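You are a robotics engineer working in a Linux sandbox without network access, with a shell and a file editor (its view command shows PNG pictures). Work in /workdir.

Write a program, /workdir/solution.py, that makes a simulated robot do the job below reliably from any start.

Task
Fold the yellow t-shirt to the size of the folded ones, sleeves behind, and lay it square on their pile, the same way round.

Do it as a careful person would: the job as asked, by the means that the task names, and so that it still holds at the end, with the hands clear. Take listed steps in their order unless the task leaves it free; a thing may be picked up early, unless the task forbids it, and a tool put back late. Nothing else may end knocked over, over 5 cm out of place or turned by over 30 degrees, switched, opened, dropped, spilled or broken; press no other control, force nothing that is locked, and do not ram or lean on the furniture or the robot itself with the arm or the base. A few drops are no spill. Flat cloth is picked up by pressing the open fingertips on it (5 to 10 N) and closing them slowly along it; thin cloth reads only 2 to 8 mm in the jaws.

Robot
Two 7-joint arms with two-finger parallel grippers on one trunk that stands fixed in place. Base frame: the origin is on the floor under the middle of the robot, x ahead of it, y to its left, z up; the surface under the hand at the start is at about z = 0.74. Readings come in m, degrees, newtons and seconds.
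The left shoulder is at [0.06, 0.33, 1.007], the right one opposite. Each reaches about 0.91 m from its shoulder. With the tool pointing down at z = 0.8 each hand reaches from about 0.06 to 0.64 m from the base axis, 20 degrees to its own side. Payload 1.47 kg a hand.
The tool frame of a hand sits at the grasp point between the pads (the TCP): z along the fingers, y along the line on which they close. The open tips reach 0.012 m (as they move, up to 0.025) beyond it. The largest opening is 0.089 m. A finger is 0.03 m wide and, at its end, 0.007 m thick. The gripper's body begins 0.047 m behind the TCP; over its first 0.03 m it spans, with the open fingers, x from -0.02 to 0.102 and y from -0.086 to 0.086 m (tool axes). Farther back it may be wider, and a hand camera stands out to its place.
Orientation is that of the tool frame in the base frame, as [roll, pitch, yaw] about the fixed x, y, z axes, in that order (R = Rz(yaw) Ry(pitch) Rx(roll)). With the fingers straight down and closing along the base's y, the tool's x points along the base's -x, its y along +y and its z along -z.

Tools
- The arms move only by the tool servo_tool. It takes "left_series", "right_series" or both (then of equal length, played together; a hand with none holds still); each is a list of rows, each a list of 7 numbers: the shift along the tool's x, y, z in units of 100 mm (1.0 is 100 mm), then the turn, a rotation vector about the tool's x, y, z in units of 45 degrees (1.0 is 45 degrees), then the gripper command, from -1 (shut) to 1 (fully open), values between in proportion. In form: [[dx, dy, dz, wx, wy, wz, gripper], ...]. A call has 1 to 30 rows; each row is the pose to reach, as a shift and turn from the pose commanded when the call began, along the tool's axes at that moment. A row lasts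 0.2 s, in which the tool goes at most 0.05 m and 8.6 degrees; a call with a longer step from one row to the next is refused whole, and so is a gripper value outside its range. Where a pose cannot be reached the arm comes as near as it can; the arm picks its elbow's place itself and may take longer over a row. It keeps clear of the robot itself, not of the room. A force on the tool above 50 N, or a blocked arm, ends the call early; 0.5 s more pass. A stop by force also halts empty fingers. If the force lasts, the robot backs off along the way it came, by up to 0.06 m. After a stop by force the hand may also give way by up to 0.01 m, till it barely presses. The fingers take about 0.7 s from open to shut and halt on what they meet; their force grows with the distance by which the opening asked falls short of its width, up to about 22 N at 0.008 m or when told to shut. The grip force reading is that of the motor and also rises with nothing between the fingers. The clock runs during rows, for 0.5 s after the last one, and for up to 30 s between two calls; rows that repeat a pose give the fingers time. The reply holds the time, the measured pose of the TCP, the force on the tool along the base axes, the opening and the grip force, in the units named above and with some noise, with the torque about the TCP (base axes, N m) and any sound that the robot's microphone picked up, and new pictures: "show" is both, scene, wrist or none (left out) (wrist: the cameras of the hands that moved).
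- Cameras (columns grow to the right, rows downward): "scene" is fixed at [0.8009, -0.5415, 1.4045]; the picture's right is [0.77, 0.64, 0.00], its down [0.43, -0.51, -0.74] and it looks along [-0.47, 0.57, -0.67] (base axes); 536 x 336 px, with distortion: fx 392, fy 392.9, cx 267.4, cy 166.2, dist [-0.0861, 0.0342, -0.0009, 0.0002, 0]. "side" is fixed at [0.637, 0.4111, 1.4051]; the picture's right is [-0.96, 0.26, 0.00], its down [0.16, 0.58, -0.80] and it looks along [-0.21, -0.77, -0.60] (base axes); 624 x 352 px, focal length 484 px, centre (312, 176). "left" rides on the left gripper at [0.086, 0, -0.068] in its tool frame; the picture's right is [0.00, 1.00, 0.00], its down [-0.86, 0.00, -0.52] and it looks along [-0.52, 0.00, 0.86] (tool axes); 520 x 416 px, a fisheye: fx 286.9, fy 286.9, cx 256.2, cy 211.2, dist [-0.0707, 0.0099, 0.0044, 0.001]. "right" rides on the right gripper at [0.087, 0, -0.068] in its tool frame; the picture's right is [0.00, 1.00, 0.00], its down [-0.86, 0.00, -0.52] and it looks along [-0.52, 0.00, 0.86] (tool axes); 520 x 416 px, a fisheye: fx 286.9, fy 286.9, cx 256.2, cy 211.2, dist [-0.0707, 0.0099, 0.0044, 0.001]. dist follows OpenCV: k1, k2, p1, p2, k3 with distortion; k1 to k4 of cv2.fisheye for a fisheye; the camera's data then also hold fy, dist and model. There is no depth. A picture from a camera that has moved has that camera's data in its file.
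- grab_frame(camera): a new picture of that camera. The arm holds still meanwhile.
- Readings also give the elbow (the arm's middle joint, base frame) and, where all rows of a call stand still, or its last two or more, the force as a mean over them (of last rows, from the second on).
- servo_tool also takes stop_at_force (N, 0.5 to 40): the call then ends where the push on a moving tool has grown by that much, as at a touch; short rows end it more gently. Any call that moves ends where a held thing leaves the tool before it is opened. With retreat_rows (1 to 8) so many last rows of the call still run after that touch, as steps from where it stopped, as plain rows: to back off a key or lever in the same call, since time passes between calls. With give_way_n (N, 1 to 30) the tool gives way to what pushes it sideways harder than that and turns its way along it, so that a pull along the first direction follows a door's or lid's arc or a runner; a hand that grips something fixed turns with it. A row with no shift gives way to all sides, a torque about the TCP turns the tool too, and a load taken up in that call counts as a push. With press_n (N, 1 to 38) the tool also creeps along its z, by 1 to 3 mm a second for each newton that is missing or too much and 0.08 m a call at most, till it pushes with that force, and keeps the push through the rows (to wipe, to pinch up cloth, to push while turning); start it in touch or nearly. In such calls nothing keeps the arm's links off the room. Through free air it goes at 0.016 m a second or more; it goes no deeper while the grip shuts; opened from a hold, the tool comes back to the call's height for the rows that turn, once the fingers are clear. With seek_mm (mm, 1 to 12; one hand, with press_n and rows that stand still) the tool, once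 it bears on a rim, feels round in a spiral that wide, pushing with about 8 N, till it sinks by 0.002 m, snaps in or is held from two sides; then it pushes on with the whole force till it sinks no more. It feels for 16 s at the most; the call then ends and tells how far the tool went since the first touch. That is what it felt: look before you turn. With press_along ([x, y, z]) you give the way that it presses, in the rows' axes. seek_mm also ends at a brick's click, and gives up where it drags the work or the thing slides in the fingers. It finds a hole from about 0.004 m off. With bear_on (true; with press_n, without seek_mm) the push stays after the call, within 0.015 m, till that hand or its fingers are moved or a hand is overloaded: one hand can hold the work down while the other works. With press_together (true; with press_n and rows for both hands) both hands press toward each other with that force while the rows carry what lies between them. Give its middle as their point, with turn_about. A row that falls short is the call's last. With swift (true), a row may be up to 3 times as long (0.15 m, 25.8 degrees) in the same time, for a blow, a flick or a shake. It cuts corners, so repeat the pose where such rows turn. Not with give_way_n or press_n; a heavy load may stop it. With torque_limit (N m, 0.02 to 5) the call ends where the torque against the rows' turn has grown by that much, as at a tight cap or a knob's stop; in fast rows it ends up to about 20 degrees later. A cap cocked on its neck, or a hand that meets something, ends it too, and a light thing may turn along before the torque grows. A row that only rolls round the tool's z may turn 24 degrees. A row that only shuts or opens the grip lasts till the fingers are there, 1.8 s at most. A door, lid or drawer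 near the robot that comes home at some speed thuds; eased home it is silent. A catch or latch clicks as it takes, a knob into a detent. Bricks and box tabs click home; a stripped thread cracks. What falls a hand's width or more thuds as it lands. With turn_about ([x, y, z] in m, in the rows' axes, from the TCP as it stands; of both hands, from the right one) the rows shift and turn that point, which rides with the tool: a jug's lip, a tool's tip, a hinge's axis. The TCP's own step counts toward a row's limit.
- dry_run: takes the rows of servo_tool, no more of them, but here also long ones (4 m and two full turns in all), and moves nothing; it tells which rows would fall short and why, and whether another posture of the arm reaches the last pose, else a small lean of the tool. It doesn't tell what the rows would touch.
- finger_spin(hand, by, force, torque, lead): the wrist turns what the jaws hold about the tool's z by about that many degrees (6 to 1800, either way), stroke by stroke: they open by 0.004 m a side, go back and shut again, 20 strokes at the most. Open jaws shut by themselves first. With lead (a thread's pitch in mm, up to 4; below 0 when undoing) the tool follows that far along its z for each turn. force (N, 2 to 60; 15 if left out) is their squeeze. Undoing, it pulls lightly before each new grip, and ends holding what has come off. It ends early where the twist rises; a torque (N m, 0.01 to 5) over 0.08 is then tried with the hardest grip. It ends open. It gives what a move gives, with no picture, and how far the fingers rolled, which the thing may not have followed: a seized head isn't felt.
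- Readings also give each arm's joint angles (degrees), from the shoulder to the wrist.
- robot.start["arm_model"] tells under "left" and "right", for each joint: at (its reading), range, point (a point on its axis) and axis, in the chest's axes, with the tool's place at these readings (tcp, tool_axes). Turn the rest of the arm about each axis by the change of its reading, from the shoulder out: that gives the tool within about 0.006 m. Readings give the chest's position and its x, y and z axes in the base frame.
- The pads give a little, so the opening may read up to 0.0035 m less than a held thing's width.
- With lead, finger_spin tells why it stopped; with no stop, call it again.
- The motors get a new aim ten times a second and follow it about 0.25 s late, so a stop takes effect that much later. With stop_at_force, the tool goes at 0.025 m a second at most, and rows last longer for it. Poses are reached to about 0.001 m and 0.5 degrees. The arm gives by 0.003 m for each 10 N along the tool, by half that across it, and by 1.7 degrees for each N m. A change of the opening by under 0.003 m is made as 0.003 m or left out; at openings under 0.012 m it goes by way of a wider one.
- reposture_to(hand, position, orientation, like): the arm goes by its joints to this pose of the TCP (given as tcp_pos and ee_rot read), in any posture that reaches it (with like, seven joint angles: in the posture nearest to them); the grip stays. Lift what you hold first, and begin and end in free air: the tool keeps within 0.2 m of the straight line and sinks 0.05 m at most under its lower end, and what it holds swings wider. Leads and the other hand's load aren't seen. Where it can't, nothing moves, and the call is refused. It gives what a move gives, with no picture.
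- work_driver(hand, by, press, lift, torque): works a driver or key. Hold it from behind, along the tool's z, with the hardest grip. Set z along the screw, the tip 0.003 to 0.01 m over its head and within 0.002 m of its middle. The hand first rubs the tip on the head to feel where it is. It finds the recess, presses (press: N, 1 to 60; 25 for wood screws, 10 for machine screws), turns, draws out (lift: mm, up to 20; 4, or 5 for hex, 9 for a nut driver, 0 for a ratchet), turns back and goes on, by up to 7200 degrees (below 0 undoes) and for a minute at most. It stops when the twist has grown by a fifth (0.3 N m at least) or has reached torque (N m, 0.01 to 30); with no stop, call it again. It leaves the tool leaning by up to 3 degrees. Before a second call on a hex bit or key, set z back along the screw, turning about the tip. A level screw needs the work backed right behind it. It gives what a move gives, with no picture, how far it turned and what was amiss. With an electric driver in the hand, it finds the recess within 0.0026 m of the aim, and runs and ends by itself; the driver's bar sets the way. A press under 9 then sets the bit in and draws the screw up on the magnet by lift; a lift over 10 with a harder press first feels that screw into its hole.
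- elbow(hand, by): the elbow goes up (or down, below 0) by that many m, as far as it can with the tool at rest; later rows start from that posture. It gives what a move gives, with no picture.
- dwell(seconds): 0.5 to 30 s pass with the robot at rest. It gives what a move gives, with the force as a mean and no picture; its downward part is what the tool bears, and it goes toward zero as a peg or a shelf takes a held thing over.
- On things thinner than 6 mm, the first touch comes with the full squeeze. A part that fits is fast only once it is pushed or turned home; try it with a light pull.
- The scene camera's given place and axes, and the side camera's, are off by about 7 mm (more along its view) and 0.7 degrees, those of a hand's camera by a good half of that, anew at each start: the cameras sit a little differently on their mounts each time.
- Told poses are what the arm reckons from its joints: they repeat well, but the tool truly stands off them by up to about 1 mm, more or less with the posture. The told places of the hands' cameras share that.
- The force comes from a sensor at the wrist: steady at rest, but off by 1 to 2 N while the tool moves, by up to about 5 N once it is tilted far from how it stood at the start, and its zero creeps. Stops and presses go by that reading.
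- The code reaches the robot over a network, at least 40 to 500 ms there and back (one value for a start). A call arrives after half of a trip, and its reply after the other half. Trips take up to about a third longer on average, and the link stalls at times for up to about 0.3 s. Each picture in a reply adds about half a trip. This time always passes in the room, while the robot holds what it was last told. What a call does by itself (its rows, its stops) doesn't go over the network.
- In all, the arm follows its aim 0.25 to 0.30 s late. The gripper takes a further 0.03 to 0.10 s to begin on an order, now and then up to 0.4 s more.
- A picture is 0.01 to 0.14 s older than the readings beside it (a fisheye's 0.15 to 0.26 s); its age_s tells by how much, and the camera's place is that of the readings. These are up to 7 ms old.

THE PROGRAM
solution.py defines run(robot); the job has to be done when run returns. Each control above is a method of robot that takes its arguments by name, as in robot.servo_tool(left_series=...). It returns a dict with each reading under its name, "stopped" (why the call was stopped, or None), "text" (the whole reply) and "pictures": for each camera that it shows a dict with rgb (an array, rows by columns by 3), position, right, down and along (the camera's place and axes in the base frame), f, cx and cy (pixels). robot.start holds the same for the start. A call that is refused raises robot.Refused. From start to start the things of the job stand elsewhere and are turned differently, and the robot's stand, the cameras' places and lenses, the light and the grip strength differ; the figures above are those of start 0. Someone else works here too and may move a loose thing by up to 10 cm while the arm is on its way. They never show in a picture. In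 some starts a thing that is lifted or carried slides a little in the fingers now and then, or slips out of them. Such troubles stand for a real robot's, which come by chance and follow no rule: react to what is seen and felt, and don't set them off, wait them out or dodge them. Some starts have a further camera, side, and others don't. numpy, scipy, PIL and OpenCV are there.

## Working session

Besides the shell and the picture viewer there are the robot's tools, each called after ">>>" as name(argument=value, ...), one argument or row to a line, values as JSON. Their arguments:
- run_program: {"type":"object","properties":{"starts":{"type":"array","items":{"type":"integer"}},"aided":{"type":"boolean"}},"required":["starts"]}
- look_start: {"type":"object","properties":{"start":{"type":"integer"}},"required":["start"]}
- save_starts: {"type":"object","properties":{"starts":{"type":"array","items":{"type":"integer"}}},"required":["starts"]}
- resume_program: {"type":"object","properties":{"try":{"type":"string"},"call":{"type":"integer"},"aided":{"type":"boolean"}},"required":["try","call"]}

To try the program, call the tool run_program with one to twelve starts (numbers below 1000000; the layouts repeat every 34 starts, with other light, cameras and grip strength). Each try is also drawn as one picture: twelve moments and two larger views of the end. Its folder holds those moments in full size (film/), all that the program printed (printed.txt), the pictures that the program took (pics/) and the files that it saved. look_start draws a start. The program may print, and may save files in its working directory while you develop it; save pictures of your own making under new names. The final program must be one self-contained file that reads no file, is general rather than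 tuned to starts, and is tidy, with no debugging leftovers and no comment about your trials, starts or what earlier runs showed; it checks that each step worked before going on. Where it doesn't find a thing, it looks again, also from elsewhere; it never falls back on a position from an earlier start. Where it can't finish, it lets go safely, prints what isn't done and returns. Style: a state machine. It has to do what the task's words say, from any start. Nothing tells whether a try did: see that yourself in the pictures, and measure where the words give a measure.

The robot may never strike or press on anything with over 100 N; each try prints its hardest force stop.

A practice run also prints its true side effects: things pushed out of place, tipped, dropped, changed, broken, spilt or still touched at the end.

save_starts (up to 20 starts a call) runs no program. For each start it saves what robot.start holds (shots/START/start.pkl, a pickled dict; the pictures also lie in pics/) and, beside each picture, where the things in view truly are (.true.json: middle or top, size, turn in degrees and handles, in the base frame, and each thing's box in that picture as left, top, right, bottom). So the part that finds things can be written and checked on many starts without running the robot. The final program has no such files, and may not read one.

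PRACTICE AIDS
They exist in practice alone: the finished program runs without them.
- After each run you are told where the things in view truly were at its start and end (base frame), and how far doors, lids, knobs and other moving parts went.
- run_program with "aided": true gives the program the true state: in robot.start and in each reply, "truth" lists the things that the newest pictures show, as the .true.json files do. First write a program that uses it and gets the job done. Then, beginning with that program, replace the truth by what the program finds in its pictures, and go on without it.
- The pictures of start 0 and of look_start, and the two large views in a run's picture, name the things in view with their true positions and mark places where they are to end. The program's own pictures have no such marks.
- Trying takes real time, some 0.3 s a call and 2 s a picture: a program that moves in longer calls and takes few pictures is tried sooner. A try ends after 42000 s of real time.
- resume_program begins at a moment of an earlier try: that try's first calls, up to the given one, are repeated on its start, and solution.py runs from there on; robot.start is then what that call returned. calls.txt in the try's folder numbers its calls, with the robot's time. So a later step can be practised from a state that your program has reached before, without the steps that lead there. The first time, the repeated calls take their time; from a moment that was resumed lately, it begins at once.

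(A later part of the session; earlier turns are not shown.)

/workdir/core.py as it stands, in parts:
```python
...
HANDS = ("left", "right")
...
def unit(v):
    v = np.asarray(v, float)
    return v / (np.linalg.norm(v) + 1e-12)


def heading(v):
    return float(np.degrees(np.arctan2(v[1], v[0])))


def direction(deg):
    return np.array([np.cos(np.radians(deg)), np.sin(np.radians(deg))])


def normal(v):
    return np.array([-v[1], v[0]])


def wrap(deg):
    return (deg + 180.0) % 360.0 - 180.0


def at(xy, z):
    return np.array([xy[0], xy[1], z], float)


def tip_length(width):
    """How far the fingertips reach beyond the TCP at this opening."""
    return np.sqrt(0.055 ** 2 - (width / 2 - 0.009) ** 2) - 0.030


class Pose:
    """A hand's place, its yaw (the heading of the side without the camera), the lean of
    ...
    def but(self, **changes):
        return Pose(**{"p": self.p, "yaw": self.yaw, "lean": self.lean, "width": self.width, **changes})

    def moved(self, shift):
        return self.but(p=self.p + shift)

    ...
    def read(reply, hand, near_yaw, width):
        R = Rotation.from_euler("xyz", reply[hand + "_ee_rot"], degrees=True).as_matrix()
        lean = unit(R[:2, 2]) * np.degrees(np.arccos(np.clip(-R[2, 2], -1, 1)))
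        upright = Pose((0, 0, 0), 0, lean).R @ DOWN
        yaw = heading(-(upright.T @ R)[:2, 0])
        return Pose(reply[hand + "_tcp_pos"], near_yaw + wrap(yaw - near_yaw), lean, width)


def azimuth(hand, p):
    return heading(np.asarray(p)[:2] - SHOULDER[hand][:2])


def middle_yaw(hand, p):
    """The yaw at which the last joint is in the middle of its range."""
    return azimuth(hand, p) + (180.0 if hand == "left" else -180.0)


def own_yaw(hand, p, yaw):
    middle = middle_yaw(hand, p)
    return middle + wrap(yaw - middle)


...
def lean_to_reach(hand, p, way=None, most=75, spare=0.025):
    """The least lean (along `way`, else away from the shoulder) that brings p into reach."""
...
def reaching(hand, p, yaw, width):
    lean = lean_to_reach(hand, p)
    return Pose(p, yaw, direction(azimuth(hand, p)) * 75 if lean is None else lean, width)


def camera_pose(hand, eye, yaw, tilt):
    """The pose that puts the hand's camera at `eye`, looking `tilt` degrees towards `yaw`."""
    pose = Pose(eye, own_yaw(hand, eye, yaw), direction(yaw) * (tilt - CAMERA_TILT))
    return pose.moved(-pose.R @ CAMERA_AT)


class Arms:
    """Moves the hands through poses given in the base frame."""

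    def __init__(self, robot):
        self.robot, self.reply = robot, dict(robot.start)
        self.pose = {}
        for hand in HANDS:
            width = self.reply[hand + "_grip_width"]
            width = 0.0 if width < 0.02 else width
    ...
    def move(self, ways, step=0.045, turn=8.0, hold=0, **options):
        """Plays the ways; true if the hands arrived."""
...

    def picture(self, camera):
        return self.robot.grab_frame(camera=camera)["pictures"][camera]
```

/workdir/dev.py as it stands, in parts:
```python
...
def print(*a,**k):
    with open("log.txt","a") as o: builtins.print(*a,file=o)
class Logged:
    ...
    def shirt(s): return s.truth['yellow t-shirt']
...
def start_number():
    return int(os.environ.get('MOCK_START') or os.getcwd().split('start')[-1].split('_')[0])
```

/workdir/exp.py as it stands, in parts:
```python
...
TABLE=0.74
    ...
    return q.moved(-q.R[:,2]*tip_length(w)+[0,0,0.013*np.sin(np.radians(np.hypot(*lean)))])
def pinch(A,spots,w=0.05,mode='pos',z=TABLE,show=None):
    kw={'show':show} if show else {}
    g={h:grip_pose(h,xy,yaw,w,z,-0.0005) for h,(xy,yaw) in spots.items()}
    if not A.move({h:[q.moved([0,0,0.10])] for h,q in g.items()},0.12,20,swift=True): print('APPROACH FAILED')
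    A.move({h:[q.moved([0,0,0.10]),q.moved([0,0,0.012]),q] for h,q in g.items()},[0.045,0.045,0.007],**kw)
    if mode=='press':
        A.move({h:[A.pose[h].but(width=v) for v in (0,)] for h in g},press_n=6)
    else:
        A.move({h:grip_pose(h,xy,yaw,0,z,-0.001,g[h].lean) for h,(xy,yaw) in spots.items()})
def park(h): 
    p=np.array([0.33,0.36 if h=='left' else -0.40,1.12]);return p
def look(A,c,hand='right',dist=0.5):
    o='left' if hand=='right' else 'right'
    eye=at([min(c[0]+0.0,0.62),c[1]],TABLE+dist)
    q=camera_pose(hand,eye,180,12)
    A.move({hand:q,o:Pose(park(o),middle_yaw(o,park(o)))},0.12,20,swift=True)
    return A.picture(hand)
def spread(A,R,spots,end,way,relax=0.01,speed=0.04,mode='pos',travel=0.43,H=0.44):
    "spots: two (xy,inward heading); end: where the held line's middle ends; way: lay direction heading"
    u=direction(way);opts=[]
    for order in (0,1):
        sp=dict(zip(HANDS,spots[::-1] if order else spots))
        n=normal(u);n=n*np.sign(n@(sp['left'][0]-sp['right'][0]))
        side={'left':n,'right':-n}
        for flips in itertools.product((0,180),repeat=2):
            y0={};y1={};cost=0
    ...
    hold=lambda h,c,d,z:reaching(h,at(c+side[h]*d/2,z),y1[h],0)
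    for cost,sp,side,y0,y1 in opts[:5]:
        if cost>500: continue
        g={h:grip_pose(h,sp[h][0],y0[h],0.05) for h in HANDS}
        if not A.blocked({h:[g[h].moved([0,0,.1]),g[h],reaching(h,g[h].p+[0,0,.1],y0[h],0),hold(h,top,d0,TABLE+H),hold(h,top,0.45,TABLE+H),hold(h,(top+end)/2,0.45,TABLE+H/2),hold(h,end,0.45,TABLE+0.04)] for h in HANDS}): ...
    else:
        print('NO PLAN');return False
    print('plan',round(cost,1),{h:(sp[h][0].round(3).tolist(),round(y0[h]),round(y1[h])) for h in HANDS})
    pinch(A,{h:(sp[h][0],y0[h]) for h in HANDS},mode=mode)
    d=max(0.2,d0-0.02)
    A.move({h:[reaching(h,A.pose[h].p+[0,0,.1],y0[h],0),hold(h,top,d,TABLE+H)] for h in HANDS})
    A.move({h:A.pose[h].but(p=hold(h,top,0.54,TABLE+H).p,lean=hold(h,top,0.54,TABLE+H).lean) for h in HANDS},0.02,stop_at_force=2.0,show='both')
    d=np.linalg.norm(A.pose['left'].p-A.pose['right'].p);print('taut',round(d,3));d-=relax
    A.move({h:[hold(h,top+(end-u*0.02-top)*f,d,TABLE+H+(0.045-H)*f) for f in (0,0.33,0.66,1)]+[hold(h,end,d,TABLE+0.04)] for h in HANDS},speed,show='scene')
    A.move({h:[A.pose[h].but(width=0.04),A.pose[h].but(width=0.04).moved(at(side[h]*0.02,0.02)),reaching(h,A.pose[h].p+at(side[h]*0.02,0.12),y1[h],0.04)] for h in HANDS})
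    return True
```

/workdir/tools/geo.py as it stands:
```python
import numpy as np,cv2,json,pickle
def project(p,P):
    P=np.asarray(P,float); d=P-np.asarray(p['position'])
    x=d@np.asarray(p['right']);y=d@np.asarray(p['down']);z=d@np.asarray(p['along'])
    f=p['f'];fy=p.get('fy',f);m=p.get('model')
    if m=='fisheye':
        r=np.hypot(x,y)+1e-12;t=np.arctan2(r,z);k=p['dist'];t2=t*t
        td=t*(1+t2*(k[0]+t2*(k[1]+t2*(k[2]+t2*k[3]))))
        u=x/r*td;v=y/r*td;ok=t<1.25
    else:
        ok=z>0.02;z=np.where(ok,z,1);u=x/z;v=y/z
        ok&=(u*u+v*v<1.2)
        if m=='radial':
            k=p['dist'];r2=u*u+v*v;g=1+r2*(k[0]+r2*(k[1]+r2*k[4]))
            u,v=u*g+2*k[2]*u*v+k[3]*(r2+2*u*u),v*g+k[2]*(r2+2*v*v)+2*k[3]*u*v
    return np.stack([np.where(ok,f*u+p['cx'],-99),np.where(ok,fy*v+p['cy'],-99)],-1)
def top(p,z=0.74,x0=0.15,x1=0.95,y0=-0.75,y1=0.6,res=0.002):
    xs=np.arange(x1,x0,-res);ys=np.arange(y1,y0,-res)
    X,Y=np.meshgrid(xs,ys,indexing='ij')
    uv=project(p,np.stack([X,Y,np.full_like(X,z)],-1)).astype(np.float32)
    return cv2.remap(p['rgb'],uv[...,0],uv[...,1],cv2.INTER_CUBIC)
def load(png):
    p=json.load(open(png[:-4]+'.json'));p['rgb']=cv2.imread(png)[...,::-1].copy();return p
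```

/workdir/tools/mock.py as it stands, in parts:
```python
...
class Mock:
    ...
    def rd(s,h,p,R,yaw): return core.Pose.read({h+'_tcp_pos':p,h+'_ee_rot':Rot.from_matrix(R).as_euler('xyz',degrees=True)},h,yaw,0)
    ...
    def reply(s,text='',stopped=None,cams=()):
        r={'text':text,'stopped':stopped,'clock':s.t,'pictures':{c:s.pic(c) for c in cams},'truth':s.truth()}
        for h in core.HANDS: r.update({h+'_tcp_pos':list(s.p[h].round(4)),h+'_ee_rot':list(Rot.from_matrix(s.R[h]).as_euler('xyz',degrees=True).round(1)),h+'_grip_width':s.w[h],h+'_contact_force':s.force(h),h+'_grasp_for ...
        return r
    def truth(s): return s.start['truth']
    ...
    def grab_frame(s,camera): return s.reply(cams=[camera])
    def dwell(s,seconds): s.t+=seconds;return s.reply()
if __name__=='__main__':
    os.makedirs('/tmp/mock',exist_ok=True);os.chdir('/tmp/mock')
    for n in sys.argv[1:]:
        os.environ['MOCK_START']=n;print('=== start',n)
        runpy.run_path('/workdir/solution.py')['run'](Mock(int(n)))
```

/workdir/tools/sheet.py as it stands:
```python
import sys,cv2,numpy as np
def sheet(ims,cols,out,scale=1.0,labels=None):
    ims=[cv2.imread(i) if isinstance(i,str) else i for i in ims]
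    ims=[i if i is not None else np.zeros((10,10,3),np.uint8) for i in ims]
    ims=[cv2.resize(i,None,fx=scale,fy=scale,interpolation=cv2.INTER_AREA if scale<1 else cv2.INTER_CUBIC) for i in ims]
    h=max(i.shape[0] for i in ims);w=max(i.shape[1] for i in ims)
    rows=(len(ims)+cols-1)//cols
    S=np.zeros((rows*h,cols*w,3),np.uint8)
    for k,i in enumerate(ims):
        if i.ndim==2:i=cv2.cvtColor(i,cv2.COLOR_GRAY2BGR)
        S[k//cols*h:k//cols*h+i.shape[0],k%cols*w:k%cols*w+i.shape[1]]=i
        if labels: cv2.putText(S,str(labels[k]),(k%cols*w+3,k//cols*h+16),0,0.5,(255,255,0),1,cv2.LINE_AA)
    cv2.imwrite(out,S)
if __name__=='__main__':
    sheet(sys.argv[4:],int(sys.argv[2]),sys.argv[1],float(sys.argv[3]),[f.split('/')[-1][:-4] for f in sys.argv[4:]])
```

View /workdir/v/a.png

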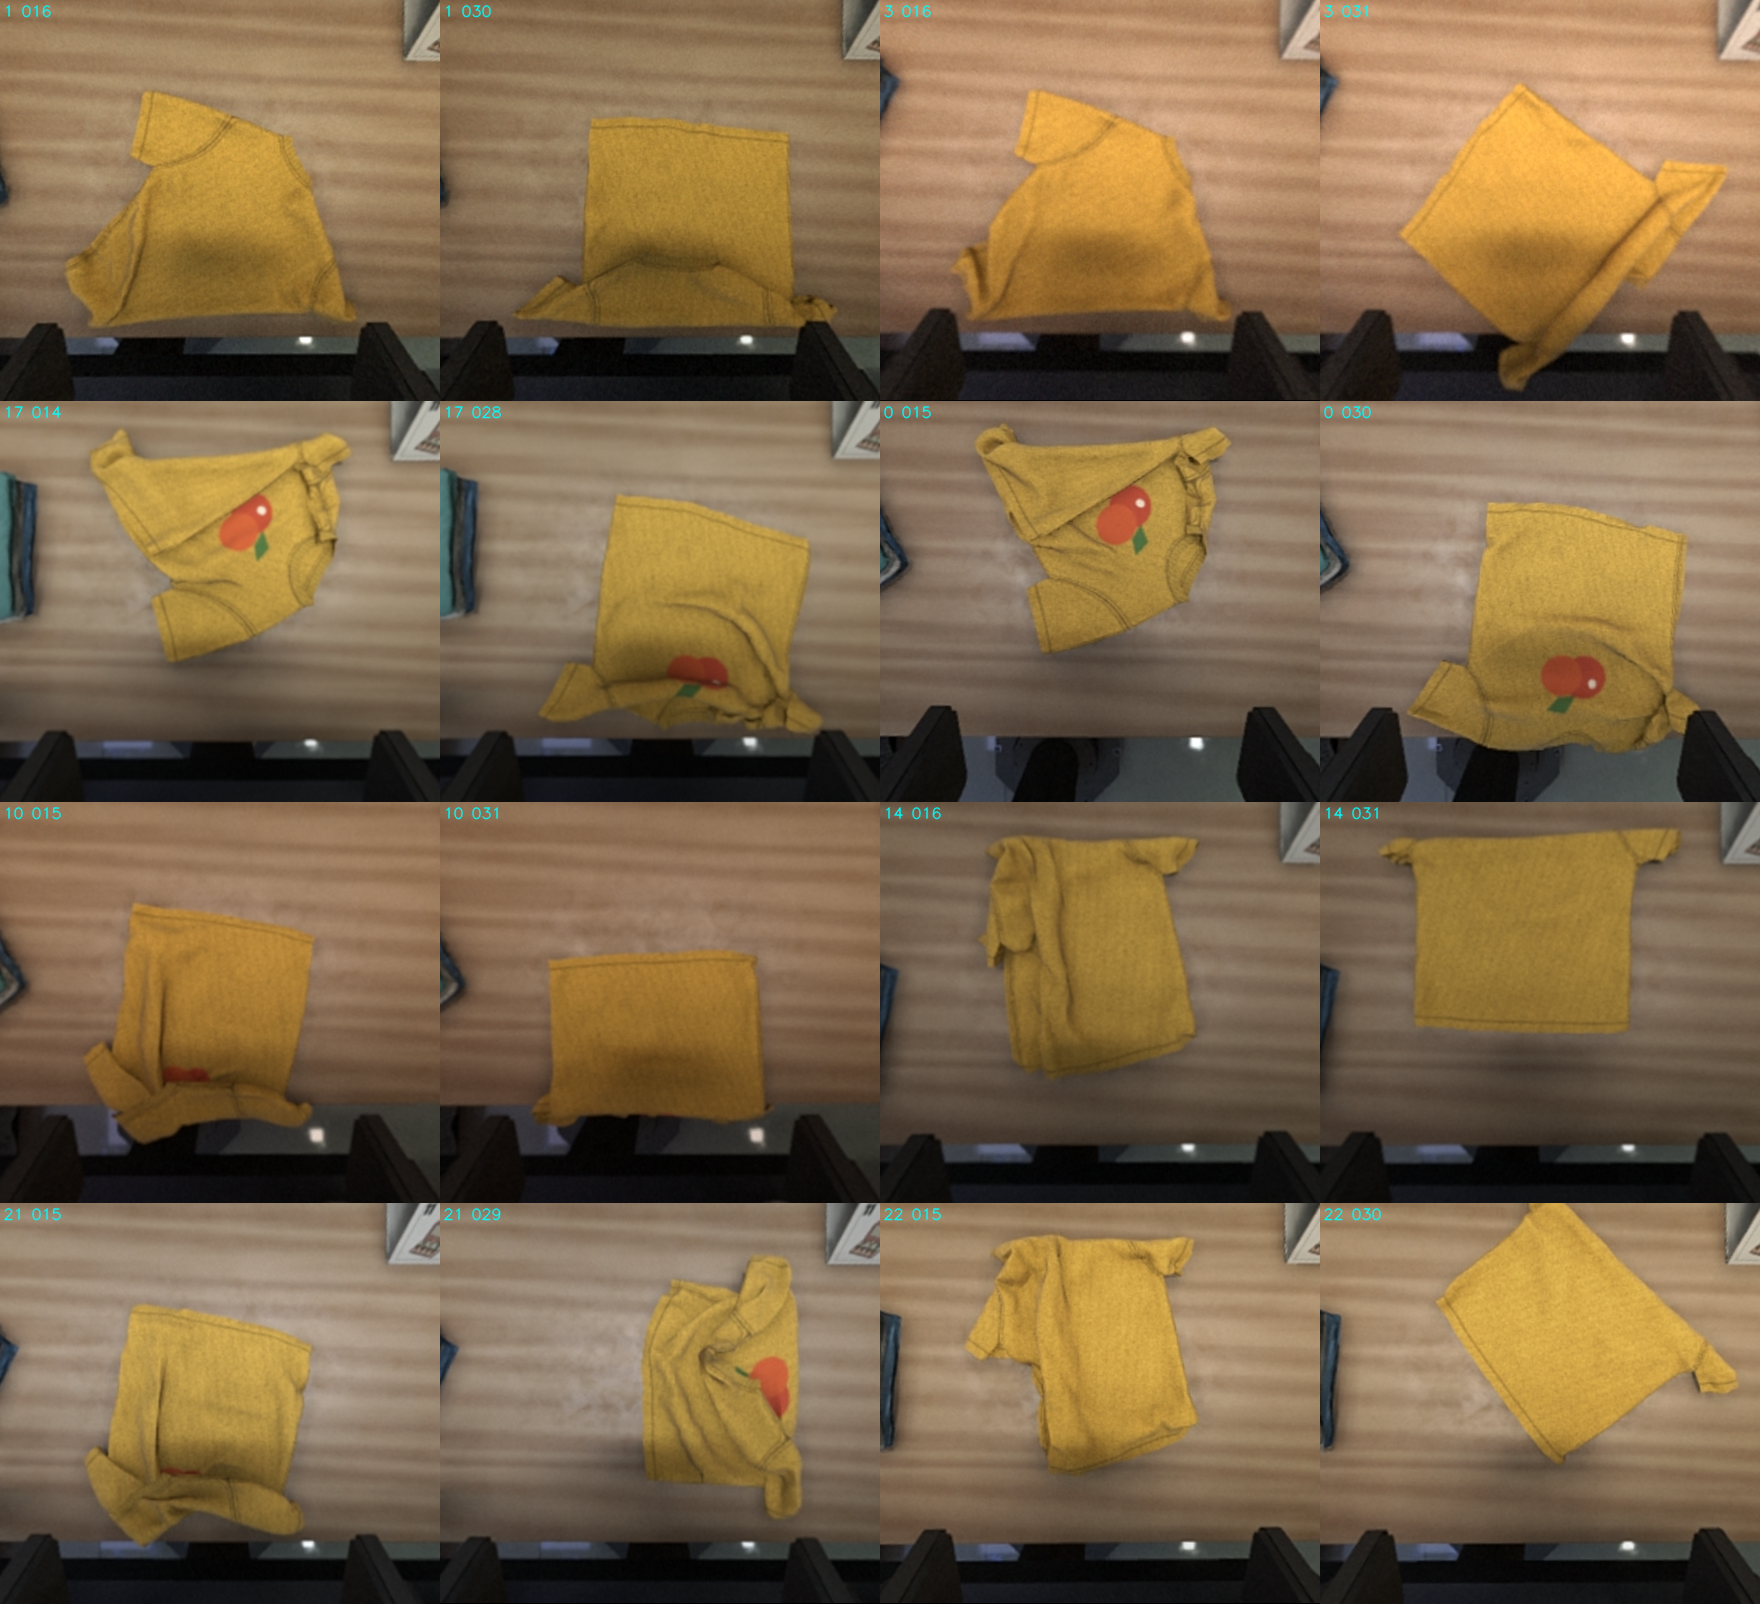

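```bash
cd /workdir
python3 - <<'E'
import sys;sys.path.insert(0,'tools')
from sheet import sheet
from geo import *
for i in (0,1,3,8,20,24,11,21,32,30):
    d=pickle.load(open(f'shots/{i}/start.pkl','rb'))
    print(i,d['left_joint angles'],d['right_joint angles'])
S=np.full((600,600,3),255,np.uint8)
import glob
fs=[f'shots/{i}/pics/000_{c}.png' for i in range(34) for c in('left','right')]
H=np.zeros((300,300));rows=[]
for f in fs:
    p=load(f);a=cv2.GaussianBlur(top(p,0.74,0.38,0.7,-0.35,0.5,0.003),(3,3),0).astype(float)+4
    u=np.log(a[...,0]/a[...,1]);v=np.log(a[...,1]/a[...,2]);m=a.max(-1)>45
    w=m&(v>0.05)&(v<0.6)&(u>0.1)&(u<0.6);y=m&(v>0.8)&(u<0.5)&(u>0)
    rows.append([np.median(u[w]),np.median(v[w]),np.percentile(v[w],99),np.median(u[y]),np.median(v[y]),np.median(a[...,1][w])])
    H+=np.histogram2d(v[m],u[m],300,[[-0.8,2.2],[-1.2,1.8]])[0]
rows=np.array(rows);np.set_printoptions(precision=2,suppress=True);print(np.nanmin(rows,0),np.nanmedian(rows,0),np.nanmax(rows,0))
im=cv2.applyColorMap((np.log1p(H)/np.log1p(H.max())*255).astype(np.uint8),cv2.COLORMAP_JET);im=cv2.resize(im,None,fx=2,fy=2)
for t in np.arange(-1,2.1,0.5):
    cv2.line(im,(int((t+1.2)*200),0),(int((t+1.2)*200),599),(255,255,255));cv2.putText(im,str(t),(int((t+1.2)*200),12),0,.4,(255,255,255))
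    cv2.line(im,(0,int((t+.8)*200)),(599,int((t+.8)*200)),(255,255,255));cv2.putText(im,str(t),(0,int((t+.8)*200)),0,.4,(255,255,255))
cv2.imwrite('v/a.png',im)
E
```

```text
0 [39.9, -11.8, -1.1, 112.7, -0.2, 79.1, -141.0] [73.3, -44.9, -40.7, 125.0, -27.4, 91.8, -139.0]
1 [26.4, 6.2, 12.1, 90.9, -1.3, 83.0, -141.3] [72.1, -30.9, -59.5, 123.3, -27.3, 75.3, -156.1]
3 [53.2, -26.6, -17.4, 120.6, -7.7, 85.0, -141.7] [87.8, -45.3, -53.9, 118.8, -35.0, 91.7, -137.3]
8 [25.1, 8.5, 15.5, 88.6, -2.3, 83.3, -139.2] [-73.6, -22.0, 46.5, 126.7, 16.8, 69.8, 144.7]
20 [14.1, 15.2, 24.7, 81.1, -6.3, 85.1, -141.5] [-64.8, -24.9, 51.3, 117.9, 19.6, 78.9, 159.9]
24 [26.8, -5.9, 2.0, 118.7, 0.3, 67.3, -151.2] [-74.1, -20.5, 62.1, 115.2, 18.7, 75.4, 161.6]
11 [40.2, -12.0, -13.1, 116.8, -2.9, 74.8, -151.9] [73.6, -26.1, -59.1, 122.7, -23.2, 72.8, -155.5]
21 [82.4, -38.4, -49.3, 126.5, -28.5, 82.0, -135.5] [40.7, -12.7, -2.2, 109.6, -0.5, 83.1, -141.4]
32 [83.4, -39.9, -46.9, 120.8, -28.0, 89.1, -135.4] [43.6, -13.6, -5.2, 110.8, -1.2, 82.7, -141.2]
30 [26.0, 8.2, 14.3, 97.1, -2.1, 74.9, -139.3] [-61.4, -45.8, 36.7, 121.9, 25.6, 96.8, 149.3]
[ 0.12  0.12  0.43  0.22  0.81 90.  ] [  0.18   0.22   0.56   0.29   0.84 131.  ] [  0.26   0.38   0.59   0.38   0.91 178.  ]
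numpy/_core/fromnumeric.py:3860: RuntimeWarning: Mean of empty slice.
  return _methods._mean(a, axis=axis, dtype=dtype,
numpy/_core/_methods.py:144: RuntimeWarning: invalid value encountered in scalar divide
  ret = ret.dtype.type(ret / rcount)
```

View /workdir/v/a.png

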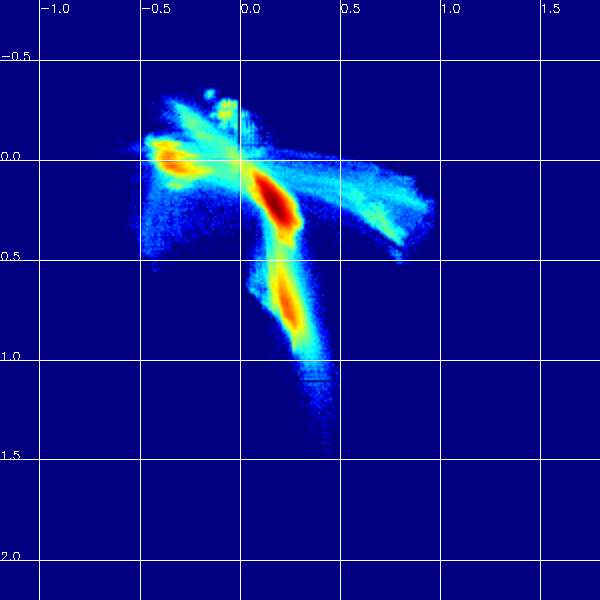

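```bash
cd /workdir
python3 - <<'E'
s=open('core.py').read()
s=s.replace('''class Arms:''','''def fingers_at(tip, yaw, lean, width, finger=0):
    """The pose with the lowest point of the fingertips at the height of `tip`, and over it
    the middle between them, or the pad of the finger on the tool's +y or -y side."""
    pose = Pose((0, 0, 0), yaw, lean, width)
    R, reach = pose.R, tip_length(width)
    p = tip - R @ np.array([0.0, finger * width / 2, reach])
    p[2] = tip[2] - R[2, 2] * reach + 0.013 * abs(R[2, 0]) + (width / 2 + 0.006) * abs(R[2, 1])
    return pose.but(p=p)


class Arms:''')
s=s.replace('''    def picture(self, camera):''','''    def reposture(self, hand, pose):
        """Goes to the pose by the joints, ending with the elbow up and the wrist untwisted."""
        turn = 1.0 if hand == "right" else -1.0
        like = [turn * azimuth(hand, pose.p), -20.0, 0.0, 115.0, 0.0, 85.0, 0.0]
        rpy = Rotation.from_matrix(pose.R).as_euler("xyz", degrees=True)
        self.reply.update(self.robot.reposture_to(hand=hand, position=pose.p.tolist(), orientation=rpy.tolist(), like=like))
        self.pose[hand] = Pose.read(self.reply, hand, pose.yaw, self.pose[hand].width)

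    def picture(self, camera):''')
open('core.py','w').write(s)
s=open('tools/mock.py').read()
s=s.replace('''    def dwell(''','''    def reposture_to(s,hand,position,orientation,like=None):
        s.p[hand]=np.array(position);s.R[hand]=Rot.from_euler('xyz',orientation,degrees=True).as_matrix();s.t+=3
        s.yaw[hand]=s.rd(hand,s.p[hand],s.R[hand],core.middle_yaw(hand,position)).yaw;return s.reply()
    def dwell(''').replace("os.environ['MOCK_START']=n;print('=== start',n)","os.environ['MOCK_START']=n;open('log.txt','a').write(f'=== start {n}\\n')").replace("os.chdir('/tmp/mock')","os.chdir('/tmp/mock');open('log.txt','w')")
open('tools/mock.py','w').write(s)
s=open('exp.py').read()
s=s.replace("def pinch(A,spots,w=0.05,","def pinch(A,spots,w=0.05,").replace("mode='pos',travel=0.43,H=0.44):","mode='pos',travel=0.43,H=0.44,w=0.05):").replace("for h in HANDS},mode=mode)","for h in HANDS},w,mode=mode)")
s+='''
def home(A):
    for h in HANDS:
        try: A.reposture(h,Pose(park(h),middle_yaw(h,park(h))))
        except A.robot.Refused as e: print('REFUSED',e)
        print(h,A.reply.get(h+'_joint angles'))
def edge_pinch(A,spots,w=0.03,tilt=0,keep=True,z=TABLE,depth=0.0,slide=0.0):
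    "spots {hand:(edge xy, inward unit, yaw, extra lean)}; inner finger lands w-0.008 inside the edge"
    way={};shut={}
    for h,(xy,inw,yaw,extra) in spots.items():
        base=lean_to_reach(h,at(xy,z+0.06),direction(yaw),42,0.015)
        lean=(np.zeros(2) if base is None else base)+inw*tilt+extra
        f=np.sign(Pose((0,0,0),yaw).R[:2,1]@inw)
        if tilt>20:
            tip=at(xy-inw*0.008,z-depth);q=fingers_at(tip,yaw,lean,w,-f);tip=tip+at(inw*slide,0)
            shut[h]=[fingers_at(tip,yaw,lean,w,-f)]+[fingers_at(tip,yaw,lean,v,-f) for v in (w*.75,w*.5,w*.25,0)]
        else:
            tip=at(xy+inw*(w-0.008),z-depth);q=fingers_at(tip,yaw,lean,w,f)
            shut[h]=[fingers_at(tip,yaw,lean,v,f) for v in (w*.66,w*.33,0)] if keep else [fingers_at(tip-at(inw*w/2,0),yaw,lean,0)]
        way[h]=q
    others={o:Pose(park(o),middle_yaw(o,park(o))) for o in HANDS if o not in spots and np.linalg.norm(A.pose[o].p-park(o))>0.05}
    if not A.move({**{h:q.moved([0,0,0.10]) for h,q in way.items()},**others},0.12,20,swift=True):print('APPROACH FAILED')
    A.move({h:[q.moved([0,0,0.012]),q] for h,q in way.items()},[0.045,0.007],show='wrist')
    A.move(shut,0.012,show='wrist')
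def tip_of(q): return q.p+q.R[:,2]*tip_length(q.width)
def arc(A,goals,height=0.75,end_lean=30,zend=0.016,n=6,speed=0.03):
    "goals {hand: xy}: carry the pinch over in an arc, let go"
    ways={};rel={}
    for h,g in goals.items():
        q=A.pose[h];t=tip_of(q);m=unit(g-t[:2]);r=np.linalg.norm(g-t[:2])/2;W=[]
        for k in range(1,n+1):
            a=np.pi*k/n;f=(1-np.cos(a))/2
            W.append(fingers_at(at(t[:2]+m*2*r*f,TABLE+zend*k/n+height*r*np.sin(a)**0.8*(k<n)),q.yaw,q.lean-m*end_lean*f,0))
        ways[h]=W;e=W[-1].but(width=0.025).moved([0,0,0.004])
        rel[h]=[e,e.moved(at(m*0.015,0.006)),e.moved(at(m*0.04,0.04)),e.moved(at(m*0.04,0.10))]
    A.move(ways,speed,show='wrist');A.move(rel)
'''
open('exp.py','w').write(s)
E
cat > solution.py <<'E'
import sys;sys.path.insert(0,'/workdir')
from exp import *
#start: edge, yc, hem-lay (w,relax,speed), side (order, w, keep, end lean), last fold, carry (w,tilt,slide)
V={1:(.22,-.15,(.05,.01,.04),('sh',.03,1,30),'hem',(.05,5,0)),
   3:(.22,-.07,(.035,.01,.04),('hs',.03,1,30),'hem',(.05,45,.035)),
   8:(.22,-.22,(.035,.02,.03),('sh',.03,0,30),'top',(.05,5,0)),
  11:(.22,0.,(.035,.00,.045),('sh',.025,1,0),'hem',(.035,5,0)),
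  14:(.22,-.07,(.035,.01,.025),('hs',.03,0,0),'hem','two'),
  17:(.22,-.01,(.05,.01,.04),('sh',.04,1,45),'top',(.05,45,.035)),
  20:(.22,-.12,(.035,.01,.04),('sh',.03,1,15),'hem',(.075,8,0)),
  22:(.22,-.12,(.035,.03,.04),('hs',.04,1,30),'top',(.035,5,0)),
  31:(.22,-.22,(.035,.01,.04),('sh',.03,1,30),'hem',(.06,35,.04)),
  23:(.27,-.08,(.03,.01,.04),('hs',.025,0,30),'top','two'),
  13:(.32,-.07,(.035,.01,.04),('sh',.03,0,15),'hem',(.04,50,.03)),
  27:(.37,-.2,(.035,.01,.04),('sh',.03,1,30),'hem',(.05,5,0))}
def run(robot):
    n=start_number();edge,yc,hem,side,last,carry=V[n];print(V[n])
    R=Logged(robot);A=Arms(R);home(A)
    sh=R.shirt;c=np.array(sh['centre'][:2]);a=heading(np.array(sh['neck'][:2])-c)-85
    def T(q):
        d=np.array(q)-[0.471,-0.211];return c+direction(a)*d[0]+normal(direction(a))*d[1]
    A.move({'left':camera_pose('left',np.array([.5,.28,1.29]),180,8),'right':camera_pose('right',np.array([.5,-.28,1.29]),180,8)},0.12,20,swift=True,hold=2,show='wrist')
    mid=np.array([edge+0.25,yc]);end=np.array([edge+0.05,yc])
    if not spread(A,R,[(T([0.549,-0.299]),135+a),(T([0.449,-0.101]),-75+a)],end+[.03,0],180,0.01):return
    look(A,mid)
    def corners():
        sh=R.shirt;print(sh['own_corners'],sh['neck'],sh['lies_open']);return np.array(sh['own_corners'])[:,:2]
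    o=corners();cc=np.array(R.shirt['centre'][:2]);e=unit(o[1]-o[0]);up=normal(e)*np.sign(normal(e)@(cc-o[0]))
    spots=[(q+unit(s*e+up)*0.012,heading(s*e+up)) for q,s in((o[0],1),(o[1],-1))]
    if not spread(A,R,spots,end,180,hem[1],hem[2],w=hem[0],travel=0.45):return
    look(A,mid);look(A,mid,'left',0.38)
    o=corners()
    if R.shirt['lies_open']<0.75 and not os.environ.get('MOCK_START'): return
    if os.environ.get('MOCK_START'): R.shirt.update(own_corners=[[end[0],yc+.15,0],[end[0],yc-.15,0],[end[0]+.27,yc-.23,0],[end[0]+.27,yc+.23,0]],neck=[end[0]+.39,yc,0]);keep=dict(R.shirt);R.eat=lambda r:None;o=corners()
    O=(o[0]+o[1])/2;nk=np.array(R.shirt['neck'][:2]);u=unit(nk-O);v=normal(u);L=np.linalg.norm(nk-O)+0.02;print('frame',O,u,L)
    for s,h in((1,'left'),(-1,'right')):
        for kind in side[0]:
            o=corners();pts=o[:2] if kind=='h' else o[2:];q=pts[np.argmax((pts-O)@v*s)]
            q=q+v*s*0.003+u*0.012 if kind=='h' else q+v*s*0.004-u*0.025
            edge_pinch(A,{h:(q,-v*s,own_yaw(h,q,heading(-u)),np.zeros(2))},side[1],0,side[2])
            lat=(q-O)@v*s;grip=side[1]*0.3
            arc(A,{h:q-v*s*(2*(lat-0.093)-grip+0.004)},end_lean=side[3])
            look(A,mid,h,0.4)
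    if last=='hem':
        E=O;m=u;dist=2*(L-0.225);F=O+u*(L-0.225);fin=u
        sp={h:(E+v*s*0.078,m,own_yaw(h,E,heading(-v*s)),-v*s*10) for s,h in((1,'left'),(-1,'right'))}
    else:
        E=O+u*(L-0.014);m=-u;dist=2*(0.225-0.014);F=O+u*(L-0.225);fin=-u
        sp={h:(E+v*s*0.078,m,own_yaw(h,E,heading(-v*s)),-v*s*10) for s,h in((1,'left'),(-1,'right'))}
    edge_pinch(A,sp,0.04,4,True,depth=-0.001)
    arc(A,{h:sp[h][0]+m*(dist-0.008) for h in HANDS},zend=0.025,n=8,speed=0.04)
    look(A,F+fin*0.11,'left',0.35);corners()
    pile=R.truth['folded teal t-shirt'];pu=direction(pile['yaw']+90);pc=np.array(pile['centre'][:2]);top=0.802
    F=F-fin*0.004;flip=last=='hem'
    if carry=='two':
        sp={h:(F+v*s*0.078,fin,own_yaw(h,F,heading(-v*s)),-v*s*10) for s,h in((1,'left'),(-1,'right'))}
        edge_pinch(A,sp,0.045,5,True,depth=-0.001)
        G=F if not flip else F
        # lay it over on the table again, toward the side away from the robot
        q={h:A.pose[h] for h in HANDS}
        A.move({h:[q[h].moved(at(fin*.05,.12)),q[h].moved(at(fin*.1,.29))] for h in HANDS},show='both')
        a0=F+fin*0.0 if flip else F+fin*0.23;d=u
        A.move({h:[q[h].but(p=at(q[h].p[:2]-F+a0,q[h].p[2]+.25)),q[h].but(p=at(q[h].p[:2]-F+a0+d*.225,q[h].p[2]+.025),lean=q[h].lean*[0,1]-d*25)] for h in HANDS},0.03,show='scene')
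        A.move({h:[A.pose[h].but(width=.03),A.pose[h].but(width=.03).moved(at(d*.03,.02)),A.pose[h].but(width=.03).moved(at(d*.04,.1))] for h in HANDS})
        look(A,a0+d*.11,'left',0.35);corners();return
    h='left';yaw=own_yaw(h,F,90+heading(u));edge_pinch(A,{h:(F,fin,yaw,np.zeros(2))},carry[0],carry[1],True,depth=-0.001,slide=carry[2])
    q=A.pose[h];t=tip_of(q)
    inner=wrap(heading(fin)-yaw)
    y1=own_yaw(h,pc,heading(-pu if flip else pu)-inner)
    A.move({h:[reaching(h,at(t[:2]+fin*.04,TABLE+.13),yaw,0),reaching(h,at(t[:2]+fin*.1,TABLE+.36),yaw,0)],'right':camera_pose('right',at(t[:2]+[0.05,-0.28],0.98),90,70)},0.035,hold=2,show='both')
    E=pc-pu*0.1145;B=E+pu*0.205
    A.move({h:reaching(h,at(B,top+.27),y1,0),'right':camera_pose('right',at([min(pc[0],.5),min(pc[1]-.3,0)],1.02),80,60)},0.035,hold=2,show='both')
    W=[reaching(h,at(B,top+.245),y1,0)]+[fingers_at(at(B+(E+pu*.012-B)*f,top+.215-.20*f),y1,pu*(20+20*f),0) for f in(.33,.66)]
    A.move({h:W},0.025,show='both');A.picture('right')
    e=fingers_at(at(E+pu*.012,top+.008),y1,pu*40,0);A.move({h:e},0.025);A.picture('right')
    e=e.but(width=.04).moved([0,0,.008]);A.move({h:[e,e.moved(at(-pu*.03,.004)),e.moved(at(-pu*.06,.04)),e.moved(at(-pu*.06,.12))]});A.picture('right')
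    A.move({h:camera_pose(h,at(pc,top+.3),180,5),'right':Pose(park('right'),middle_yaw('right',park('right')))},0.12,20,swift=True,hold=2,show='both');corners()
E
python3 tools/mock.py 1 3 8 11 14 17 20 22 31 23 13 27; grep -E "===|PLAN|short|FAIL|Error" /tmp/mock/log.txt | cut -c1-190; tail -22 /tmp/mock/log.txt | cut -c1-120
```

```text
=== start 1
#29 [50.2|0] l(0.515,-0.116,0.863) w4.0 F(0.0,0.0,0.0) left hand would fall short: row 11 stretched [ 0.51483911 -0.13849654  0.86070635]
#30 [50.9|0] l(0.515,-0.116,0.863) w4.0 F(0.0,0.0,0.0) left hand would fall short: row 1 stretched [ 0.51485609 -0.14589501  0.83691284]
#57 [88.0|0] l(0.565,-0.068,0.889) w4.0 F(0.0,0.0,0.0) r(0.565,-0.232,0.889) w4.0 F(0.0,0.0,0.0) left hand would fall short: row 12 stretched [ 0.59255837 -0.06780351  0.8790937 ]
#58 [88.9|0] l(0.591,-0.068,0.858) w24.9 F(0.0,0.0,0.0) r(0.591,-0.232,0.858) w24.9 F(0.0,0.0,0.0) left hand would fall short: row 2 stretched [ 0.61668606 -0.06795503  0.8264453 ]
=== start 3
#36 [58.8|0] l(0.515,-0.083,0.846) w4.0 F(0.0,0.0,0.0) left hand would fall short: row 13 stretched [ 0.51476207 -0.10723344  0.83231646]
#37 [59.7|0] l(0.515,-0.104,0.815) w24.9 F(0.0,0.0,0.0) left hand would fall short: row 2 stretched [ 0.51493114 -0.12509956  0.78400788]
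#57 [88.4|0] l(0.611,0.012,0.862) w4.0 F(0.0,0.0,0.0) r(0.611,-0.152,0.862) w4.0 F(0.0,0.0,0.0) left hand would fall short: row 14 stretched [0.62961755 0.01228429 0.8456427 ]
#58 [89.1|0] l(0.611,0.012,0.862) w4.0 F(0.0,0.0,0.0) r(0.611,-0.152,0.862) w4.0 F(0.0,0.0,0.0) left hand would fall short: row 1 stretched [0.62684818 0.01219607 0.82882516]
=== start 8
#29 [51.0|0] l(0.515,-0.134,0.874) w4.0 F(0.0,0.0,0.0) left hand would fall short: row 10 stretched [ 0.51493197 -0.15779238  0.87143164]
#30 [51.7|0] l(0.515,-0.134,0.874) w4.0 F(0.0,0.0,0.0) left hand would fall short: row 1 stretched [ 0.51496193 -0.16950961  0.85173759]
#37 [59.9|0] l(0.282,-0.209,0.790) w24.9 F(0.0,0.0,0.0) left hand would fall short: row 3 stretched [ 0.28195884 -0.23412425  0.82398745]
=== start 11
#57 [89.4|0] l(0.636,0.082,0.819) w4.0 F(0.0,0.0,0.0) r(0.636,-0.082,0.819) w4.0 F(0.0,0.0,0.0) left hand would fall short: row 16 stretched [0.64260646 0.08218531 0.79145269]
#58 [90.1|0] l(0.636,0.082,0.819) w4.0 F(0.0,0.0,0.0) r(0.636,-0.082,0.819) w4.0 F(0.0,0.0,0.0) left hand would fall short: row 1 stretched [0.64259823 0.08201761 0.79526975]
=== start 14
#57 [90.4|0] l(0.611,0.012,0.862) w4.0 F(0.0,0.0,0.0) r(0.611,-0.152,0.862) w4.0 F(0.0,0.0,0.0) left hand would fall short: row 14 stretched [0.62961759 0.01219932 0.84559724]
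#58 [91.1|0] l(0.611,0.012,0.862) w4.0 F(0.0,0.0,0.0) r(0.611,-0.152,0.862) w4.0 F(0.0,0.0,0.0) left hand would fall short: row 1 stretched [0.62684808 0.01215528 0.82878029]
#65 [102.5|0] l(0.650,0.012,0.854) w4.0 F(0.0,0.0,0.0) r(0.649,-0.152,0.854) w4.0 F(0.0,0.0,0.0) left hand would fall short: row 13 stretched [0.67018737 0.01229682 0.83350911]
#66 [103.4|0] l(0.650,0.012,0.854) w29.9 F(0.0,0.0,0.0) r(0.649,-0.152,0.854) w29.9 F(0.0,0.0,0.0) left hand would fall short: row 2 stretched [0.67970111 0.01228756 0.87396877]
=== start 17
#29 [50.2|0] l(0.515,-0.050,0.827) w4.0 F(0.0,0.0,0.0) left hand would fall short: row 13 stretched [ 0.51494769 -0.05855816  0.80228146]
#30 [50.9|0] l(0.515,-0.050,0.827) w4.0 F(0.0,0.0,0.0) left hand would fall short: row 1 stretched [ 0.51494849 -0.05857383  0.80438408]
#43 [69.6|0] r(0.515,0.039,0.802) w4.0 F(0.0,0.0,0.0) right hand would fall short: row 14 stretched [0.51503681 0.04715188 0.77738373]
#44 [70.3|0] r(0.515,0.039,0.802) w4.0 F(0.0,0.0,0.0) right hand would fall short: row 1 stretched [0.51503865 0.04714035 0.78143333]
=== start 20
#29 [50.4|0] l(0.515,-0.161,0.807) w4.0 F(0.0,0.0,0.0) left hand would fall short: row 15 stretched [ 0.5149536  -0.16929096  0.78122232]
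#30 [51.1|0] l(0.515,-0.161,0.807) w4.0 F(0.0,0.0,0.0) left hand would fall short: row 1 stretched [ 0.5149542  -0.16932099  0.78503772]
#57 [88.6|0] l(0.593,-0.038,0.879) w4.0 F(0.0,0.0,0.0) r(0.593,-0.202,0.879) w4.0 F(0.0,0.0,0.0) left hand would fall short: row 13 stretched [ 0.61102642 -0.0380232   0.86241008]
#58 [89.3|0] l(0.593,-0.038,0.879) w4.0 F(0.0,0.0,0.0) r(0.593,-0.202,0.879) w4.0 F(0.0,0.0,0.0) left hand would fall short: row 1 stretched [ 0.60918639 -0.03795439  0.85116004]
=== start 22
#36 [58.8|0] l(0.515,-0.109,0.856) w4.0 F(0.0,0.0,0.0) left hand would fall short: row 11 stretched [ 0.51521335 -0.13198131  0.84284498]
#37 [59.5|0] l(0.515,-0.109,0.856) w4.0 F(0.0,0.0,0.0) left hand would fall short: row 1 stretched [ 0.51514557 -0.12988774  0.83210003]
=== start 31
#29 [50.2|0] l(0.515,-0.142,0.869) w4.0 F(0.0,0.0,0.0) left hand would fall short: row 9 stretched [ 0.51501923 -0.16400877  0.86585441]
#30 [50.9|0] l(0.515,-0.142,0.869) w4.0 F(0.0,0.0,0.0) left hand would fall short: row 1 stretched [ 0.51503095 -0.17507878  0.84739327]
#37 [59.1|0] l(0.282,-0.209,0.790) w24.9 F(0.0,0.0,0.0) left hand would fall short: row 3 stretched [ 0.28199726 -0.23411701  0.82393808]
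#57 [87.4|0] l(0.537,-0.138,0.898) w4.0 F(0.0,0.0,0.0) r(0.537,-0.302,0.899) w4.0 F(0.0,0.0,0.0) left hand would fall short: row 11 stretched [ 0.56493569 -0.1380516   0.88860089]
#58 [88.1|0] l(0.537,-0.138,0.898) w4.0 F(0.0,0.0,0.0) r(0.537,-0.302,0.899) w4.0 F(0.0,0.0,0.0) left hand would fall short: row 1 stretched [ 0.56355351 -0.1380024   0.87256298]
=== start 23
#36 [58.6|0] l(0.565,-0.065,0.867) w4.0 F(0.0,0.0,0.0) left hand would fall short: row 13 stretched [ 0.56517064 -0.08268782  0.85666923]
#37 [59.3|0] l(0.565,-0.065,0.867) w4.0 F(0.0,0.0,0.0) left hand would fall short: row 1 stretched [ 0.56510195 -0.08903482  0.83919091]
=== start 13
#29 [50.8|0] l(0.615,-0.050,0.866) w4.0 F(0.0,0.0,0.0) left hand would fall short: row 13 stretched [ 0.6152065  -0.07549406  0.85122735]
#30 [51.5|0] l(0.615,-0.050,0.866) w4.0 F(0.0,0.0,0.0) left hand would fall short: row 1 stretched [ 0.61512853 -0.07322589  0.83893421]
#57 [87.2|0] l(0.637,0.012,0.898) w4.0 F(0.0,0.0,0.0) r(0.637,-0.152,0.899) w4.0 F(0.0,0.0,0.0) left hand would fall short: row 11 stretched [0.66483502 0.01225113 0.88868869]
#58 [87.9|0] l(0.637,0.012,0.898) w4.0 F(0.0,0.0,0.0) r(0.637,-0.152,0.899) w4.0 F(0.0,0.0,0.0) left hand would fall short: row 1 stretched [0.66349075 0.0122271  0.8726501 ]
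=== start 27
#4 dry: left hand would fall short: row 6 stretched [ 0.88025737 -0.08880424  1.18001979]
#5 dry: left hand would fall short: row 6 stretched [ 0.88025737 -0.08880424  1.18001979]
#6 dry: left hand would fall short: row 6 stretched [ 0.88025737 -0.08880424  1.18001979]
#7 dry: left hand would fall short: row 6 stretched [ 0.88025737 -0.08880424  1.18001979]
#8 dry: left hand would fall short: row 5 stretched [ 0.76685072 -0.27630637  1.0229004 ]
NO PLAN
#66 [106.0|0] l(0.755,0.318,1.072) w4.0 F(0.0,0.0,0.0) r(0.519,0.106,1.002) w88.8 F(0.0,0.0,0.0) 
#67 [108.9|0] l(0.615,0.328,0.909) w4.0 F(0.0,0.0,0.0) 
#68 pic right
#69 [110.6|0] l(0.547,0.332,0.833) w4.0 F(0.0,0.0,0.0) 
#70 pic right
#71 [112.5|0] l(0.487,0.336,0.961) w39.9 F(0.0,0.0,0.0) 
#72 pic right
#73 [114.6|0] l(0.618,0.324,1.003) w88.8 F(0.0,0.0,0.0) r(0.330,-0.400,1.120) w88.8 F(0.0,0.0,0.0) 
[[np.float64(0.37), 0.07999999999999999, 0], [np.float64(0.37), -0.22, 0], [np.float64(0.64), -0.30000000000000004, 0], 
=== start 27
(0.37, -0.2, (0.035, 0.01, 0.04), ('sh', 0.03, 1, 30), 'hem', (0.05, 5, 0))
#1 [3.0|0] l(0.330,0.360,1.120) w88.8 F(0.0,0.0,0.0) r(0.479,-0.281,0.999) w88.8 F(0.0,0.0,0.0) 
left [61.0, -22.2, -22.3, 119.7, -8.2, 81.2, -138.4]
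#2 [6.0|0] l(0.330,0.360,1.120) w88.8 F(0.0,0.0,0.0) r(0.330,-0.400,1.120) w88.8 F(0.0,0.0,0.0) 
right [75.1, -22.7, -60.1, 121.8, -20.7, 71.3, -156.0]
#3 [7.5|0] l(0.448,0.280,1.194) w88.8 F(0.0,0.0,0.0) r(0.448,-0.280,1.194) w88.8 F(0.0,0.0,0.0) 
#4 dry: left hand would fall short: row 6 stretched [ 0.88025737 -0.08880424  1.18001979]
#5 dry: left hand would fall short: row 6 stretched [ 0.88025737 -0.08880424  1.18001979]
#6 dry: left hand would fall short: row 6 stretched [ 0.88025737 -0.08880424  1.18001979]
#7 dry: left hand would fall short: row 6 stretched [ 0.88025737 -0.08880424  1.18001979]
#8 dry: left hand would fall short: row 5 stretched [ 0.76685072 -0.27630637  1.0229004 ]
NO PLAN
```

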